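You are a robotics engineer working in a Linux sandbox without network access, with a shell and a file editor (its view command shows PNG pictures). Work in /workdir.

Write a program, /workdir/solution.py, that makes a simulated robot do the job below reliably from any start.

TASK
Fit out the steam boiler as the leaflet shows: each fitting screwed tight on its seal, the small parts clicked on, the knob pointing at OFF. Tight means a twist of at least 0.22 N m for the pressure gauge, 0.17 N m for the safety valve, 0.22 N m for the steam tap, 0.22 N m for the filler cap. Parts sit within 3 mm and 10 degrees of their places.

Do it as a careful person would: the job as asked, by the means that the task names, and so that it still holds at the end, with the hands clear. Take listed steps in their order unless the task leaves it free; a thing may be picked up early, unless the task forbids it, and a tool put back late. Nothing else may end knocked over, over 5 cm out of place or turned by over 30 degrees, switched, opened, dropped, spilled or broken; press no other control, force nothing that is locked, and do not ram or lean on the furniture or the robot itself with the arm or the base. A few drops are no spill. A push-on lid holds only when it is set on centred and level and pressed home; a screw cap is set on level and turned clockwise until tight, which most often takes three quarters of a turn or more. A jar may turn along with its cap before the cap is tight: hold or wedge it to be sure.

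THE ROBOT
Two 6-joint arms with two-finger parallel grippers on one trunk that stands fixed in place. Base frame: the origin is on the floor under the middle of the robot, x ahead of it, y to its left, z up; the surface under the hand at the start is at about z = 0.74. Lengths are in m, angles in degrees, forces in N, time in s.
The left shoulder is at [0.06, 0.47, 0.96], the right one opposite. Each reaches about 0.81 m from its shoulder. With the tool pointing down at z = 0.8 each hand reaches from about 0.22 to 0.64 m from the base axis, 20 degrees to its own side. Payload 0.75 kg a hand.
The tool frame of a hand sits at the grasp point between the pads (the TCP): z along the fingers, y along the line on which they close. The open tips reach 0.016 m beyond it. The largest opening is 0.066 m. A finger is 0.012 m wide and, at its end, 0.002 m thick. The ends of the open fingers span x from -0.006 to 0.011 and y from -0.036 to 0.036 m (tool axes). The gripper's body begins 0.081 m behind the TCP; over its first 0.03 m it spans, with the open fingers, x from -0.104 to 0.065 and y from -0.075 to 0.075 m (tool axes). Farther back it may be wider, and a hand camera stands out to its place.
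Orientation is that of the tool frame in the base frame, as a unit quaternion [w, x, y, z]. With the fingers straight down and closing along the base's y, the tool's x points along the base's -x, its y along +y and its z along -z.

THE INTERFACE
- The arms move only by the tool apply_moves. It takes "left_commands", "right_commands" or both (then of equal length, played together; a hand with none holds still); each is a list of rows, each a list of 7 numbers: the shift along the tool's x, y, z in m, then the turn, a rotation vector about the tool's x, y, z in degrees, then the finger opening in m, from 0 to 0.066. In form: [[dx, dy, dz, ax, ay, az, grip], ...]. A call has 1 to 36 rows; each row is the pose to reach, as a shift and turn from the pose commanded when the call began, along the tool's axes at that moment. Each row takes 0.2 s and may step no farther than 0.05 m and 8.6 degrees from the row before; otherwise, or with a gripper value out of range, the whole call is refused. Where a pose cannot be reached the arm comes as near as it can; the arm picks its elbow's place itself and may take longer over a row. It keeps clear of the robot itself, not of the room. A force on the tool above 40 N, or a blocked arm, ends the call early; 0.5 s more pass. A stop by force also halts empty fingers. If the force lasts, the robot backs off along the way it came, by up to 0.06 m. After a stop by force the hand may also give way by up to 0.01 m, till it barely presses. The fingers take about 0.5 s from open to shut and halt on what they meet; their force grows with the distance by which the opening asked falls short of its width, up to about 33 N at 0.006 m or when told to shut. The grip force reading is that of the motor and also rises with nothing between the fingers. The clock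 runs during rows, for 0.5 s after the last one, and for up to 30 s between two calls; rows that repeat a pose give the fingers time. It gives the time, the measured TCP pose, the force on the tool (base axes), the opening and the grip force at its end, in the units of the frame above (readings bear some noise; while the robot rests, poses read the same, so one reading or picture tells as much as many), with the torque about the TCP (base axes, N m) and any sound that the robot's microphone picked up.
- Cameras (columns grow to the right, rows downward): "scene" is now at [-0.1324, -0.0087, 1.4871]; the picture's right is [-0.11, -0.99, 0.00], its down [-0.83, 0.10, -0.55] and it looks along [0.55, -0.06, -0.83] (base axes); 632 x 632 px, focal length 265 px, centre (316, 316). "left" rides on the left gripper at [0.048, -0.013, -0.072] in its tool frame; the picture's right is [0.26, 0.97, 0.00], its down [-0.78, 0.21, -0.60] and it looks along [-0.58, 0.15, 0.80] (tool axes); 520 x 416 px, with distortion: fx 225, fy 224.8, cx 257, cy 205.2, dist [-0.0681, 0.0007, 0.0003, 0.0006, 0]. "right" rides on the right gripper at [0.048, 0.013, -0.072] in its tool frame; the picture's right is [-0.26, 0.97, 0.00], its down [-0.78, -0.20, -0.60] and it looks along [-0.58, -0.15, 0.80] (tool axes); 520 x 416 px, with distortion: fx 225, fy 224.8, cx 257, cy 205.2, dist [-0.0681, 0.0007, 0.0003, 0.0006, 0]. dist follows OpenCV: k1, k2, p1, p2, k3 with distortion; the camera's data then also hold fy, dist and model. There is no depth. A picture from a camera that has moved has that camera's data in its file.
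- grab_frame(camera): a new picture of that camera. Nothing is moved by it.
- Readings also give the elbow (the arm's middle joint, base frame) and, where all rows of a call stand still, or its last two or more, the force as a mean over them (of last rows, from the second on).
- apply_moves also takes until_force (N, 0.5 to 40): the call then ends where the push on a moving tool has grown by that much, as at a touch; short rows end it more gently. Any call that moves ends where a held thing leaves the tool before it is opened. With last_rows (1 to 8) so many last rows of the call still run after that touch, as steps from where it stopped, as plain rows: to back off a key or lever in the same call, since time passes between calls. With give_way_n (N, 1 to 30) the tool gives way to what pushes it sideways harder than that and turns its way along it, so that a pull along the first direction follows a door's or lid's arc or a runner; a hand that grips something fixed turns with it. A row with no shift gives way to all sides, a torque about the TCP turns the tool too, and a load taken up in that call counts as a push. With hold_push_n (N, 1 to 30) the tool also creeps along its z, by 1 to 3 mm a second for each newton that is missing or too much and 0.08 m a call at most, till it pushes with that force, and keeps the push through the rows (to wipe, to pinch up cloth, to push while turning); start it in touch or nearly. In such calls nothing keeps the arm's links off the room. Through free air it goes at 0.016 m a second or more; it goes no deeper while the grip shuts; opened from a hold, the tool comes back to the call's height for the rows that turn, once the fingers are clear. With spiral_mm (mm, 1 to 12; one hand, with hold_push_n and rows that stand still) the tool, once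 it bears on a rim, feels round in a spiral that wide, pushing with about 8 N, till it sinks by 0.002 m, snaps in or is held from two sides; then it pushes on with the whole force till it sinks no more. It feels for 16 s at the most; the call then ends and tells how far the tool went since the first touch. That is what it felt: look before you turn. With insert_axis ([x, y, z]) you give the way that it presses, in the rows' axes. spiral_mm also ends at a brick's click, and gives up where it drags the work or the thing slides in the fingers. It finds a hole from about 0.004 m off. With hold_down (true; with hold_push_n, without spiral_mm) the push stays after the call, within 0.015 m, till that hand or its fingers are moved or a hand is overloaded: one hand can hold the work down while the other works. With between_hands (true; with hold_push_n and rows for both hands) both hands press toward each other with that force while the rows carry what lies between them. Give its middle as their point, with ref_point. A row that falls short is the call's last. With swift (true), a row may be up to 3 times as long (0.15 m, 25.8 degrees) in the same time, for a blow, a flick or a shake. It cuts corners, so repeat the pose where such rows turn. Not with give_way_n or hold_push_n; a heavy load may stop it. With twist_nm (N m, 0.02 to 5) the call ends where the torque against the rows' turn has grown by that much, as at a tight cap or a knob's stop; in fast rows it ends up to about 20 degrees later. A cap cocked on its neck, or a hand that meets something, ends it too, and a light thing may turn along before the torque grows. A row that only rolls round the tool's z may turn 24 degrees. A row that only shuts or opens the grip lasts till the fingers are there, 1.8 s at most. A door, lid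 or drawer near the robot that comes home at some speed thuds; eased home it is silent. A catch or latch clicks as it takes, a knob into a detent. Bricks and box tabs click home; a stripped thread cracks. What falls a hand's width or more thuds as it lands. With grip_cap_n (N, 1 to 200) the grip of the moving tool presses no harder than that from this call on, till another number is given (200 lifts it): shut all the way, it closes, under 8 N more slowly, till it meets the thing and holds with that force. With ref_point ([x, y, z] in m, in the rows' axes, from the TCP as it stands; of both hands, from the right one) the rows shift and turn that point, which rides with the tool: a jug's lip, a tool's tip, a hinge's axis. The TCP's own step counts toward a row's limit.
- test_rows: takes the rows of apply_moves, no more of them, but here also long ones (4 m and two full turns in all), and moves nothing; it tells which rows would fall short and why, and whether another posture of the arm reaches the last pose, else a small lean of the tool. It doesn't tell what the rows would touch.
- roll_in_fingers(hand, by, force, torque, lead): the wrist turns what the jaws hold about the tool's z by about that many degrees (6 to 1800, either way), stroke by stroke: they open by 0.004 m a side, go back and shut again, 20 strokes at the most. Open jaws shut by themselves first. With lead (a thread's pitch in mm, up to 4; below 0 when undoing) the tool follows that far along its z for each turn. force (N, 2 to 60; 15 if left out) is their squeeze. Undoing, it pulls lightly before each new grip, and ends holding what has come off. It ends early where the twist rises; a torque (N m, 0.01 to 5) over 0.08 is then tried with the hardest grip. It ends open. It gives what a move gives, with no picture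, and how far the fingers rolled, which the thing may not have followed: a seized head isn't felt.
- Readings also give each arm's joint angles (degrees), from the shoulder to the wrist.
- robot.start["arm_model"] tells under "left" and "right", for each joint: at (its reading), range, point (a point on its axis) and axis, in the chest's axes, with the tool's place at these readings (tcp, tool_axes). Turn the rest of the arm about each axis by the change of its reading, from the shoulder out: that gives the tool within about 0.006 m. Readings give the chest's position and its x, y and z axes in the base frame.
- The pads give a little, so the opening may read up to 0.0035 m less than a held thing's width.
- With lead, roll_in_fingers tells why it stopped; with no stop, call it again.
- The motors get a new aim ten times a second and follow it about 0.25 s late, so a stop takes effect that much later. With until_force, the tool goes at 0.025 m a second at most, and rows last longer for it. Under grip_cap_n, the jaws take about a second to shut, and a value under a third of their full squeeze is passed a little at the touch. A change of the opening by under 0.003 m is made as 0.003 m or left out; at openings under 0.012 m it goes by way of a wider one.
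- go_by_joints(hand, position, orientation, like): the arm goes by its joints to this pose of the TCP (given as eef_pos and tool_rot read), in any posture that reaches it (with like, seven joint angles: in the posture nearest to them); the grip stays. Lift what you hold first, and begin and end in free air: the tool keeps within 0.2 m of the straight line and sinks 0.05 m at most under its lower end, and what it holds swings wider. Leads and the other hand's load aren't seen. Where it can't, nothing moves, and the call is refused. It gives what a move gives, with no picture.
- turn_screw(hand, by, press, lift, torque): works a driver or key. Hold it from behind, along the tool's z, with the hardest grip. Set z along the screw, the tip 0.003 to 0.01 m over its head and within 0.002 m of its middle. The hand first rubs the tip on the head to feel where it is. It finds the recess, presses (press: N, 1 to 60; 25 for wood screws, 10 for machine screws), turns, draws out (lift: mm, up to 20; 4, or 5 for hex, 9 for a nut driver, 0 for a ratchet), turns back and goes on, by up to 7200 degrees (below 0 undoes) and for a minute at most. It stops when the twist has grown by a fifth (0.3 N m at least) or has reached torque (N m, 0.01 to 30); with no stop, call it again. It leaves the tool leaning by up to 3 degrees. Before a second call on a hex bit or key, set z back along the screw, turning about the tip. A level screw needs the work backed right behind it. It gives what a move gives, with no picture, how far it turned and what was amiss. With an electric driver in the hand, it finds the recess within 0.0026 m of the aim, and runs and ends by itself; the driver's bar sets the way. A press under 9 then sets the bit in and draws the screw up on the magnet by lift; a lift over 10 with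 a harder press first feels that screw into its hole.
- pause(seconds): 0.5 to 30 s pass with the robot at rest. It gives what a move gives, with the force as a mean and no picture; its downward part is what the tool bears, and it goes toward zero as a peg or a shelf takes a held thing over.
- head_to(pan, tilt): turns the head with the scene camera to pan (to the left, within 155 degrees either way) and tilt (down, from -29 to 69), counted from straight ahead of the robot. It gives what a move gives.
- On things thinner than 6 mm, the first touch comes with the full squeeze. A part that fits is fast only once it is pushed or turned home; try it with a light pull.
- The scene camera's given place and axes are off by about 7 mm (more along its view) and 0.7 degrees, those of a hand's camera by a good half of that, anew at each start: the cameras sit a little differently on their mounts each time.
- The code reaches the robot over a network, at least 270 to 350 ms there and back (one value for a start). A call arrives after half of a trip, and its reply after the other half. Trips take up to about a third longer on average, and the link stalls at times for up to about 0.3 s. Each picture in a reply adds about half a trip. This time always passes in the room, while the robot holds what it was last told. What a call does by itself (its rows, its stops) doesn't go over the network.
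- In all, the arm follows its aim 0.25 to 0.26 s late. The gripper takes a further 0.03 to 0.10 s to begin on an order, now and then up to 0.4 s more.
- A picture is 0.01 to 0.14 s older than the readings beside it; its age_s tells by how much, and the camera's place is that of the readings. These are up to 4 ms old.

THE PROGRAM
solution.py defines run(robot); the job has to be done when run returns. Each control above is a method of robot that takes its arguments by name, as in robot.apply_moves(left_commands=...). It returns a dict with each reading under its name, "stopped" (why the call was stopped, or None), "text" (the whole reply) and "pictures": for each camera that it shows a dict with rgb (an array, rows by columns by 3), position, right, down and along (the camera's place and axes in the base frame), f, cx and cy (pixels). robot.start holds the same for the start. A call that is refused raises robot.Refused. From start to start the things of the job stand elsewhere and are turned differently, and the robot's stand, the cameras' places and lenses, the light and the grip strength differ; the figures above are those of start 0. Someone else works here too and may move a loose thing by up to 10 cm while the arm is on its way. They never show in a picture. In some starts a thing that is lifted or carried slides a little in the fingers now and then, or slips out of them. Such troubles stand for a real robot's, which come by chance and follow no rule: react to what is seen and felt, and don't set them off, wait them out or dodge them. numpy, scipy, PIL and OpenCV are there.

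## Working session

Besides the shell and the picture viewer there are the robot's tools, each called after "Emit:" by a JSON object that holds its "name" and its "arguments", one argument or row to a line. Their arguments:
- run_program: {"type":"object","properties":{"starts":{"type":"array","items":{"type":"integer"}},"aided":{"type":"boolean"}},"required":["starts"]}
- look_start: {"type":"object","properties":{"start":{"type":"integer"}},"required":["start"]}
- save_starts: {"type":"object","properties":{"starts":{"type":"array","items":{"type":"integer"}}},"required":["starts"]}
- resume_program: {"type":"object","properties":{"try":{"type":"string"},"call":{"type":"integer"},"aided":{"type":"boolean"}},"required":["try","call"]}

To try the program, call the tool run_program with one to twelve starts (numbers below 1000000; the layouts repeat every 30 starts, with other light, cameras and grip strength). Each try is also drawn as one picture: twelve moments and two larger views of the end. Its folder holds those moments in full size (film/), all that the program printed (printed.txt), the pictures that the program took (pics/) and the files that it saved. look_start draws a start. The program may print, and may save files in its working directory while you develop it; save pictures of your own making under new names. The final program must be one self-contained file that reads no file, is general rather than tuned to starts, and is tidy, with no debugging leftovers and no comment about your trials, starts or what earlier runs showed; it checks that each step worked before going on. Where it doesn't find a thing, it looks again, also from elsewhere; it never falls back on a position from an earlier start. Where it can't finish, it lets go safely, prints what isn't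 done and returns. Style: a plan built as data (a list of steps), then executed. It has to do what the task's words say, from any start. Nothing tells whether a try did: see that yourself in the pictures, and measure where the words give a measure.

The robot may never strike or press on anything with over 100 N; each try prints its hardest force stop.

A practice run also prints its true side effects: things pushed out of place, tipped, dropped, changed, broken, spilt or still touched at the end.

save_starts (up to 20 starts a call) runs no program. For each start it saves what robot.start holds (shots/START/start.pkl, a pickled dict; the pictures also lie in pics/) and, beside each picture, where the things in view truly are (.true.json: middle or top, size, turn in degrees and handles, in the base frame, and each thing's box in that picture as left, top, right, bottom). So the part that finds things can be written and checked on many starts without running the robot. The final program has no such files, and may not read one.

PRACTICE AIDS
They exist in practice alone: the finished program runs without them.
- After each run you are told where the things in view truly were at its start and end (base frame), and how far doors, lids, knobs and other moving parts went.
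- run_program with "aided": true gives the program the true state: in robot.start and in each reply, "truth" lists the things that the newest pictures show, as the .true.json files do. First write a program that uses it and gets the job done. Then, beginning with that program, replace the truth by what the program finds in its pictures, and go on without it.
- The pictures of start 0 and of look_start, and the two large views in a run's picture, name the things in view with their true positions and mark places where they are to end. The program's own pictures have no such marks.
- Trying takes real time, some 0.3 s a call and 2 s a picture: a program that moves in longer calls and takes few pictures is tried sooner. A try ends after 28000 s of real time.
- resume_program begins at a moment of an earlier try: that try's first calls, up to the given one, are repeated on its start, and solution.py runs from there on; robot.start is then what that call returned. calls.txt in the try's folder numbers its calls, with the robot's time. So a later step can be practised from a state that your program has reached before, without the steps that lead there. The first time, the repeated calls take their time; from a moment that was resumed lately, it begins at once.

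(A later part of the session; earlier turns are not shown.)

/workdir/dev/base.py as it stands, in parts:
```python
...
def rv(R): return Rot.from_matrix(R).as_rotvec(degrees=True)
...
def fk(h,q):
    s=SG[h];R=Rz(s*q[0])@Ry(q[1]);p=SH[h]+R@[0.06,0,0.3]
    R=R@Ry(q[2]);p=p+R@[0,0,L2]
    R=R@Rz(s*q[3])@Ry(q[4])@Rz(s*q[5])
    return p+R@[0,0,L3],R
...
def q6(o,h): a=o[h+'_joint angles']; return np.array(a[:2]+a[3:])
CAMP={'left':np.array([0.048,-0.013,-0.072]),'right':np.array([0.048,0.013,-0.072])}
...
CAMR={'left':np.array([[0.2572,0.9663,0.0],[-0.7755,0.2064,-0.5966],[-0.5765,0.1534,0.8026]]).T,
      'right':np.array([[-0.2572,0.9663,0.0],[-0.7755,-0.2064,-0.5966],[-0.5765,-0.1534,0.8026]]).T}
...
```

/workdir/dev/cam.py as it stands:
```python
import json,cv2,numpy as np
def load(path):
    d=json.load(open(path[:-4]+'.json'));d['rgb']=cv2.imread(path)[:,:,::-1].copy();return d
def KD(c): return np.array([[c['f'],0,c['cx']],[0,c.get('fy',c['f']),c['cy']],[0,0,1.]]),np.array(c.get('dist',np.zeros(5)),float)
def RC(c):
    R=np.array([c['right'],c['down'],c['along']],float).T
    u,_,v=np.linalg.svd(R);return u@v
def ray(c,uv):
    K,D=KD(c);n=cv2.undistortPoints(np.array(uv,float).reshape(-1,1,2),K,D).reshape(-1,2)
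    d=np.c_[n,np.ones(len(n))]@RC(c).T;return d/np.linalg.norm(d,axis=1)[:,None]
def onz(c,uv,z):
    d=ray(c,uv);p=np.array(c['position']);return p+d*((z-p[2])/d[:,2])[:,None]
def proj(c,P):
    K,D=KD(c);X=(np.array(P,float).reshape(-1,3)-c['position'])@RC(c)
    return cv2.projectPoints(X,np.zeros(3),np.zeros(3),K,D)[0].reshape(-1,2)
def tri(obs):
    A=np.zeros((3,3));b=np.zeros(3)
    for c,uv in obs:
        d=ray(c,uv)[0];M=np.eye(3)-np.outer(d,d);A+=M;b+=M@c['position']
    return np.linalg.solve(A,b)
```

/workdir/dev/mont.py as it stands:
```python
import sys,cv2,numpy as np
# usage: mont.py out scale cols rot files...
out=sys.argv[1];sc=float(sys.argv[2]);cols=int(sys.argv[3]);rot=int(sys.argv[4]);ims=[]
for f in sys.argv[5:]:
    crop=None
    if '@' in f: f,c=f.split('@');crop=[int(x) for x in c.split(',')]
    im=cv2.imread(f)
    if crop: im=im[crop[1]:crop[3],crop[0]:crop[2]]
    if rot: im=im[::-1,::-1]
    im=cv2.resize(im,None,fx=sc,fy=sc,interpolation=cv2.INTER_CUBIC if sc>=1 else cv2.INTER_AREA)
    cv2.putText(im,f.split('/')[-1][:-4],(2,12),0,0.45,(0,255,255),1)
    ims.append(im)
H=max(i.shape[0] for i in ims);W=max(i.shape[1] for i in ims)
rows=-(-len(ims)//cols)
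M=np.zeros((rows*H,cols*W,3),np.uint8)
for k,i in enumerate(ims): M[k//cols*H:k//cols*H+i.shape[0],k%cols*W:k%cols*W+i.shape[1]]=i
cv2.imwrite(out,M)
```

```bash
cd /workdir; cat > dev/t2.py <<'E'
import sys;sys.path.insert(0,'/workdir/dev')
from base import *
np.set_printoptions(precision=2,suppress=True,linewidth=200)
LOG=pickle.load(open('/workdir/runs/008_start0/log.pkl','rb'))
def jac(h,q):
    p,R=fk(h,q);J=np.zeros((6,6))
    for i in range(6):
        d=np.zeros(6);d[i]=1e-3;p2,R2=fk(h,q+d);J[:3,i]=(p2-p)/np.radians(1e-3);J[3:,i]=rv(R2@R.T)/1e-3
    return J
last=None;k=0
for i,(n,a,o) in enumerate(LOG):
    if n in('note:step','note:rest'):
        o=LOG[i-1][2];h=a['h'];qm=q6(o,h)
        if last is None or not np.allclose(last,a['q0']): print('q0',h,a['q0']);last=a['q0'];k+=1
        tau=jac(h,qm).T@np.r_[o[h+'_contact_force'],o[h+'_ft_torque']]
        if k in(1,2): print(n[5:],'%5.2f'%a['d'],'moved',qm-a['q0'],'err',qm-a['q'],'tau',tau)
E
python3 dev/t2.py
```

```text
q0 right [ 22.48   6.17 126.11   0.    47.72  -0.  ]
step  0.25 moved [ 0.22 -0.27 -0.21  0.9   0.38 -0.1 ] err [-0.03 -0.52 -0.46  0.65  0.13 -0.35] tau [-0.09 -1.54 -1.47 -0.15 -0.06 -0.05]
step  0.50 moved [ 0.42  0.13 -0.01  1.4   0.48 -0.1 ] err [-0.08 -0.37 -0.51  0.9  -0.02 -0.6 ] tau [-0.62 -1.25 -1.28 -0.34 -0.46 -0.02]
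step  0.75 moved [ 0.52  0.13  0.59  1.7   0.68 -0.1 ] err [-0.23 -0.62 -0.16  0.95 -0.07 -0.85] tau [-0.24 -0.99 -0.16 -0.22 -0.03 -0.06]
step  1.00 moved [ 0.72  0.43  0.79  2.    0.68 -0.1 ] err [-0.28 -0.57 -0.21  1.   -0.32 -1.1 ] tau [-0.4  -1.33 -0.86 -0.34 -0.26 -0.1 ]
step  1.25 moved [1.12 0.83 0.79 2.   1.28 0.2 ] err [-0.13 -0.42 -0.46  0.75  0.03 -1.05] tau [-0.22 -0.9   0.08 -0.24  0.12 -0.07]
step  1.50 moved [1.32 0.93 1.19 2.3  1.38 0.7 ] err [-0.18 -0.57 -0.31  0.8  -0.12 -0.8 ] tau [-0.5  -1.47 -1.44 -0.39 -0.28 -0.1 ]
step  1.25 moved [1.32 0.93 1.19 2.1  1.38 0.8 ] err [ 0.07 -0.32 -0.06  0.85  0.13 -0.45] tau [-0.37 -0.35  1.03 -0.07  0.77  0.04]
step  1.00 moved [1.22 0.93 1.19 2.1  1.28 0.3 ] err [ 0.22 -0.07  0.19  1.1   0.28 -0.7 ] tau [-0.11  0.44  1.46  0.1   0.97  0.09]
step  0.75 moved [ 0.82  0.93  0.99  1.9   1.28 -0.2 ] err [ 0.07  0.18  0.24  1.15  0.53 -0.95] tau [ 0.3   1.12  2.69 -0.03  1.39 -0.06]
step  0.50 moved [ 0.42  0.93  0.79  1.8   0.98 -0.3 ] err [-0.08  0.43  0.29  1.3   0.48 -0.8 ] tau [0.1  1.63 2.8  0.12 1.22 0.06]
step  0.25 moved [ 0.12  0.93  0.49  1.4   0.58 -0.8 ] err [-0.13  0.68  0.24  1.15  0.33 -1.05] tau [0.41 1.94 2.27 0.37 0.73 0.11]
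step  0.00 moved [ 0.02  0.93  0.29  1.1   0.28 -0.8 ] err [ 0.02  0.93  0.29  1.1   0.28 -0.8 ] tau [0.27 1.76 1.68 0.23 0.63 0.03]
step -0.25 moved [-0.08  0.83 -0.11  0.7   0.28 -0.8 ] err [ 0.17  1.08  0.14  0.95  0.53 -0.55] tau [0.41 2.14 1.56 0.32 0.3  0.05]
step -0.50 moved [-0.48  0.73 -0.21  0.7  -0.32 -1.1 ] err [ 0.02  1.23  0.29  1.2   0.18 -0.6 ] tau [0.24 2.5  1.88 0.27 0.48 0.1 ]
step -0.75 moved [-0.58  0.43 -0.51  0.4  -0.42 -1.6 ] err [ 0.17  1.18  0.24  1.15  0.33 -0.85] tau [-0.05  2.83  2.07  0.06  0.27  0.02]
step -1.00 moved [-0.88  0.23 -0.81  0.1  -0.62 -1.8 ] err [ 0.12  1.23  0.19  1.1   0.38 -0.8 ] tau [ 0.18  2.33  1.41 -0.02  0.25 -0.02]
step -1.25 moved [-1.28 -0.07 -1.01  0.1  -0.92 -2.  ] err [-0.03  1.18  0.24  1.35  0.33 -0.75] tau [0.39 2.96 2.   0.31 0.26 0.11]
step -1.50 moved [-1.48 -0.37 -1.41 -0.3  -1.12 -2.3 ] err [ 0.02  1.13  0.09  1.2   0.38 -0.8 ] tau [ 0.47  1.79  0.1   0.09 -0.33 -0.05]
step -1.25 moved [-1.48 -0.37 -1.41 -0.2  -1.12 -2.3 ] err [-0.23  0.88 -0.16  1.05  0.13 -1.05] tau [ 0.08  0.27 -2.69 -0.09 -1.47 -0.06]
step -1.00 moved [-0.98 -0.37 -1.11 -0.2  -1.12 -1.8 ] err [ 0.02  0.63 -0.11  0.8  -0.12 -0.8 ] tau [-0.29 -0.27 -3.56 -0.08 -1.87  0.  ]
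step -0.75 moved [-0.78 -0.37 -0.91 -0.1  -1.12 -1.3 ] err [-0.03  0.38 -0.16  0.65 -0.37 -0.55] tau [-0.15 -0.7  -3.05 -0.2  -1.81 -0.07]
step -0.50 moved [-0.78 -0.37 -0.51  0.6  -0.82 -1.5 ] err [-0.28  0.13 -0.01  1.1  -0.32 -1.  ] tau [ 0.04 -0.12 -0.8  -0.08 -0.8  -0.05]
step -0.25 moved [-0.48 -0.37 -0.51  0.5  -0.42 -1.2 ] err [-0.23 -0.12 -0.26  0.75 -0.17 -0.95] tau [-0.45 -1.09 -2.18 -0.38 -1.15 -0.11]
step  0.00 moved [-0.28 -0.37 -0.41  0.7   0.08 -1.1 ] err [-0.28 -0.37 -0.41  0.7   0.08 -1.1 ] tau [-0.12 -1.22 -2.13 -0.22 -1.02 -0.08]
rest  0.00 moved [-0.28 -0.37 -0.41  0.7   0.08 -1.1 ] err [-0.28 -0.37 -0.41  0.7   0.08 -1.1 ] tau [-0.27 -1.32 -2.27 -0.32 -1.08 -0.1 ]
rest  0.00 moved [-0.28 -0.37 -0.41  0.7   0.08 -1.1 ] err [-0.28 -0.37 -0.41  0.7   0.08 -1.1 ] tau [-0.03 -1.24 -1.97 -0.2  -0.93 -0.1 ]
rest  0.00 moved [-0.28 -0.37 -0.41  0.7   0.08 -1.1 ] err [-0.28 -0.37 -0.41  0.7   0.08 -1.1 ] tau [-0.34 -1.33 -1.96 -0.3  -0.9  -0.07]
rest  0.00 moved [-0.28 -0.37 -0.41  0.7   0.08 -1.1 ] err [-0.28 -0.37 -0.41  0.7   0.08 -1.1 ] tau [-0.37 -1.34 -2.03 -0.36 -0.9  -0.1 ]
q0 right [37.06 30.56 69.81 -0.   44.63 -0.  ]
step  0.25 moved [-0.16  0.04 -0.51  1.1   0.87 -0.3 ] err [-0.41 -0.21 -0.76  0.85  0.62 -0.55] tau [-0.07 -3.49 -2.7  -0.06 -0.69 -0.03]
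step  0.50 moved [ 0.24  0.24 -0.41  1.1   1.17  0.2 ] err [-0.26 -0.26 -0.91  0.6   0.67 -0.3 ] tau [-0.54 -2.92 -2.41 -0.07 -1.09  0.  ]
step  0.75 moved [0.54 0.44 0.09 1.   1.27 0.5 ] err [-0.21 -0.31 -0.66  0.25  0.52 -0.25] tau [-0.05 -1.09  0.37 -0.13  0.38 -0.1 ]
step  1.00 moved [0.74 0.54 0.69 1.5  1.27 0.7 ] err [-0.26 -0.46 -0.31  0.5   0.27 -0.3 ] tau [-0.66 -1.33  0.35 -0.28  0.46 -0.1 ]
step  1.25 moved [1.04 0.94 0.89 1.5  1.77 1.  ] err [-0.21 -0.31 -0.36  0.25  0.52 -0.25] tau [ 0.04 -0.47  2.01 -0.09  1.38 -0.09]
step  1.50 moved [1.24 1.04 1.29 2.   1.77 1.1 ] err [-0.26 -0.46 -0.21  0.5   0.27 -0.4 ] tau [-0.35 -1.42 -0.43 -0.22 -0.01 -0.1 ]
step  1.25 moved [1.24 1.04 1.29 2.   1.57 1.1 ] err [-0.01 -0.21  0.04  0.75  0.32 -0.15] tau [ 0.43 -2.25 -1.93  0.05 -0.46 -0.03]
step  1.00 moved [1.14 1.04 1.19 1.8  1.57 0.9 ] err [ 0.14  0.04  0.19  0.8   0.57 -0.1 ] tau [-0.2   0.23  1.34  0.07  1.16  0.09]
step  0.75 moved [0.94 1.04 1.09 1.3  1.37 0.7 ] err [ 0.19  0.29  0.34  0.55  0.62 -0.05] tau [0.01 2.37 4.37 0.13 2.77 0.13]
step  0.50 moved [0.64 1.04 0.99 1.   1.07 0.5 ] err [0.14 0.54 0.49 0.5  0.57 0.  ] tau [0.59 2.56 3.9  0.28 2.25 0.12]
step  0.25 moved [0.24 1.04 0.39 1.   0.67 0.  ] err [-0.01  0.79  0.14  0.75  0.42 -0.25] tau [1.09 2.92 4.16 0.28 2.04 0.06]
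step  0.00 moved [ 0.04  1.04  0.29  0.7   0.67 -0.2 ] err [ 0.04  1.04  0.29  0.7   0.67 -0.2 ] tau [0.69 3.19 3.55 0.29 1.7  0.12]
step -0.25 moved [-0.16  1.04 -0.41  0.4   0.47 -0.3 ] err [ 0.09  1.29 -0.16  0.65  0.72 -0.05] tau [0.04 3.24 3.48 0.2  1.57 0.17]
step -0.50 moved [-0.46  1.04 -0.51  0.3   0.37 -0.7 ] err [ 0.04  1.54 -0.01  0.8   0.87 -0.2 ] tau [0.51 3.17 2.75 0.24 1.26 0.11]
step -0.75 moved [-0.76  1.04 -0.81  0.3   0.17 -1.1 ] err [-0.01  1.79 -0.06  1.05  0.92 -0.35] tau [ 0.32  3.83  3.04  0.01  1.26 -0.01]
step -1.00 moved [-0.96  1.04 -0.91  0.   -0.33 -1.3 ] err [ 0.04  2.04  0.09  1.    0.67 -0.3 ] tau [0.53 3.33 2.01 0.14 0.6  0.01]
step -1.25 moved [-1.26  1.04 -1.41  0.   -0.33 -1.7 ] err [-0.01  2.29 -0.16  1.25  0.92 -0.45] tau [0.54 4.34 2.4  0.26 0.55 0.12]
step -1.50 moved [-1.56  0.84 -1.51 -0.5  -0.83 -1.9 ] err [-0.06  2.34 -0.01  1.    0.67 -0.4 ] tau [0.17 4.6  2.52 0.19 0.73 0.1 ]
step -1.25 moved [-1.56  0.74 -1.51 -0.5  -1.03 -1.9 ] err [-0.31  1.99 -0.26  0.75  0.22 -0.65] tau [-0.71  2.04 -1.34 -0.19 -1.85 -0.06]
step -1.00 moved [-1.36  0.74 -1.01 -0.2  -1.03 -1.7 ] err [-0.36  1.74 -0.01  0.8  -0.03 -0.7 ] tau [-0.04  1.29 -2.62 -0.14 -2.4  -0.12]
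step -0.75 moved [-0.96  0.74 -1.01 -0.2  -0.53 -1.3 ] err [-0.21  1.49 -0.26  0.55  0.22 -0.55] tau [-0.06  0.7  -2.25  0.01 -2.11 -0.01]
step -0.50 moved [-0.76  0.74 -0.71  0.   -0.43 -1.1 ] err [-0.26  1.24 -0.21  0.5   0.07 -0.6 ] tau [-0.82  0.63 -1.97 -0.33 -1.83 -0.13]
step -0.25 moved [-0.66  0.74 -0.11  0.5  -0.33 -1.  ] err [-0.41  0.99  0.14  0.75 -0.08 -0.75] tau [-0.58 -0.72 -3.68 -0.24 -2.41 -0.11]
step  0.00 moved [-0.36  0.74 -0.11  0.8  -0.03 -0.7 ] err [-0.36  0.74 -0.11  0.8  -0.03 -0.7 ] tau [-0.6  -0.26 -1.73 -0.04 -1.43  0.03]
rest  0.00 moved [-0.36  0.74 -0.11  0.8  -0.03 -0.7 ] err [-0.36  0.74 -0.11  0.8  -0.03 -0.7 ] tau [-0.39 -0.24 -1.65  0.   -1.36  0.02]
rest  0.00 moved [-0.36  0.74 -0.11  0.8  -0.03 -0.7 ] err [-0.36  0.74 -0.11  0.8  -0.03 -0.7 ] tau [-0.98 -0.08 -1.44 -0.11 -1.27  0.07]
rest  0.00 moved [-0.36  0.74 -0.11  0.8  -0.03 -0.7 ] err [-0.36  0.74 -0.11  0.8  -0.03 -0.7 ] tau [-0.93  0.15 -1.37 -0.12 -1.3   0.07]
rest  0.00 moved [-0.36  0.74 -0.11  0.8  -0.03 -0.7 ] err [-0.36  0.74 -0.11  0.8  -0.03 -0.7 ] tau [-0.7  -0.43 -1.91 -0.08 -1.5   0.04]
q0 left [41.91 27.32 68.81 -0.   73.87  0.  ]
q0 left [ 43.23  42.07  51.96  -0.    40.97 -90.  ]
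```

```bash
cd /workdir; P=runs/008_start0/pics; ls $P/*.png | xargs -n1 basename | tr '\n' ' '; python3 dev/mont.py dev/m.png 0.75 4 0 $(ls $P/*_left.png | sed -n 2,9p) $(ls $P/*_right.png | sed -n 2,9p)
```

```text
000_left.png 000_right.png 000_scene.png 158_left.png 164_left.png 169_left.png 175_left.png 180_left.png 187_left.png 192_left.png 198_left.png 203_left.png 209_left.png 214_left.png 221_left.png 227_left.png 234_left.png 240_left.png 245_left.png 252_left.png 257_left.png 263_left.png 268_left.png 273_left.png 279_left.png 286_right.png 292_right.png 297_right.png 302_right.png 307_right.png 313_right.png 319_right.png 324_right.png 330_right.png 335_right.png 340_right.png 347_right.png 352_right.png 357_right.png 362_right.png 368_right.png 373_right.png 378_right.png 383_right.png 389_right.png 394_right.png 399_right.png 
```

View /workdir/dev/m.png

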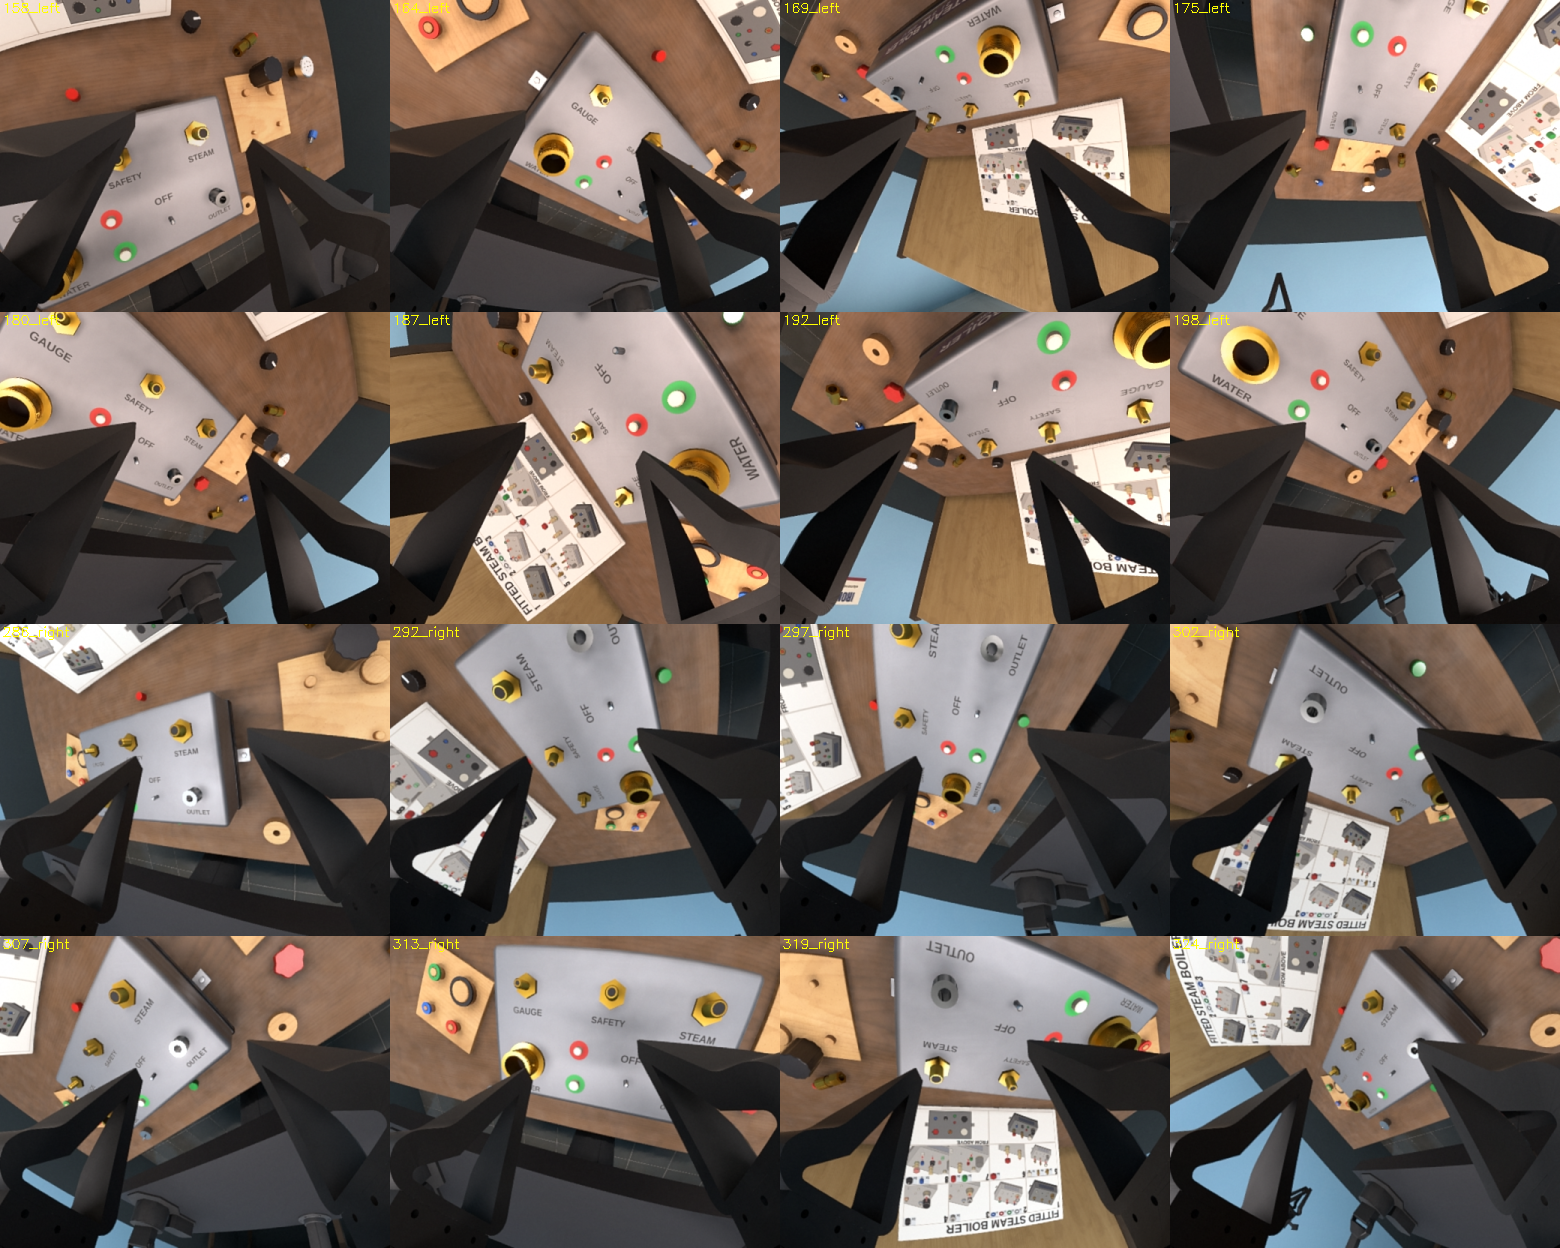

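```bash
cd /workdir; cat > dev/t1.py <<'E'
import sys;sys.path.insert(0,'/workdir/dev')
from cam import *;from base import *
out=[]
for h in ('right','left'):
  row=[]
  # mean picture over starts
  for sgn in (-1,1):
    for s in (1,7):
        c=load(f'/workdir/shots/{s}/pics/000_{h}.png');c['position']=CAMP[h];c['right'],c['down'],c['along']=CAMR[h].T
        r=0.0002;us=np.arange(-0.04,0.04,r);zs=np.arange(-0.07,0.03,r)
        Z,U=np.meshgrid(zs,us,indexing='ij');X=np.zeros(Z.shape+(3,));X[...,0]=U;X[...,2]=Z;X[...,1]=sgn*0.033
        uv=proj(c,X.reshape(-1,3)).astype(np.float32).reshape(Z.shape+(2,))
        w=cv2.remap(c['rgb'],uv[...,0],uv[...,1],cv2.INTER_CUBIC)[:,:,::-1].copy()
        w=(255*(w/255.)**0.5).astype(np.uint8)
        for v in np.arange(-0.03,0.031,0.01): x=int((v+0.04)/r);cv2.line(w,(x,0),(x,w.shape[0]),(0,0,255) if abs(v)<1e-6 else (0,200,0),1);cv2.putText(w,'%d'%round(v*1000),(x-10,10),0,0.33,(0,0,255))
        for v in np.arange(-0.06,0.021,0.01): y=int((v+0.07)/r);cv2.line(w,(0,y),(w.shape[1],y),(0,0,255) if abs(v)<1e-6 else (0,200,0),1);cv2.putText(w,'%d'%round(v*1000),(0,y),0,0.33,(0,0,255))
        row.append(w)
  out.append(np.hstack(row))
cv2.imwrite('/workdir/dev/m.png',np.vstack(out))
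M=[]
for h in ('right','left'):
    A=np.array([cv2.imread(f'/workdir/shots/{s}/pics/000_{h}.png') for s in range(32)]).astype(float)
    M.append((255*(A.mean(0)/255)**0.6).astype(np.uint8))
cv2.imwrite('/workdir/dev/m2.png',np.hstack(M))
E
python3 dev/t1.py
```

```text
(no output)
```

View /workdir/dev/m.png

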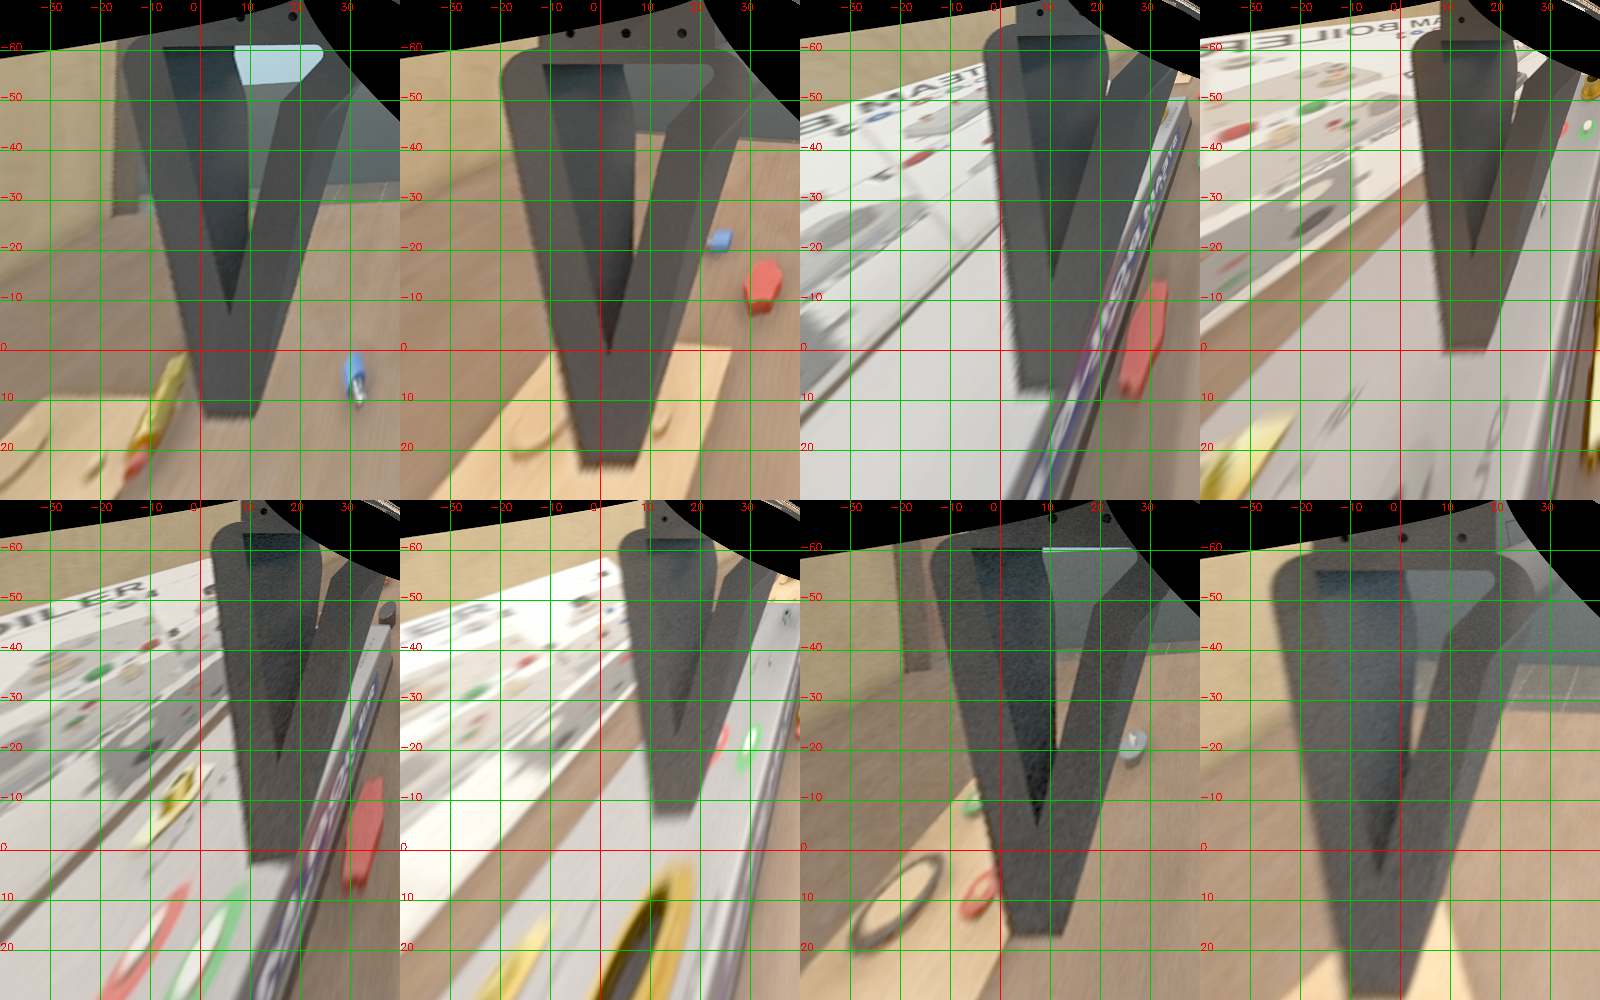

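View /workdir/dev/m2.png

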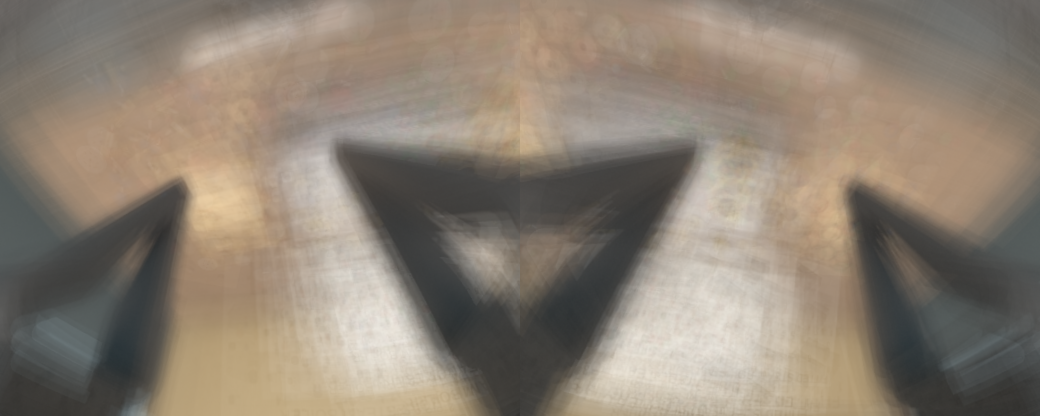

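```bash
cd /workdir; P=runs/008_start0/pics; python3 dev/mont.py dev/m.png 4 4 0 $P/292_right.png@110,40,200,130 $P/319_right.png@175,30,265,120 $P/319_right.png@280,50,370,140 $P/313_right.png@135,25,225,115 $P/313_right.png@250,30,340,120 $P/313_right.png@380,50,470,140 $P/187_left.png@340,70,430,160 $P/187_left.png@260,10,350,100  $P/169_left.png@245,20,335,110 $P/164_left.png@170,160,260,250 $P/198_left.png@65,15,155,105 $P/192_left.png@320,0,410,110
```

```text
(no output)
```

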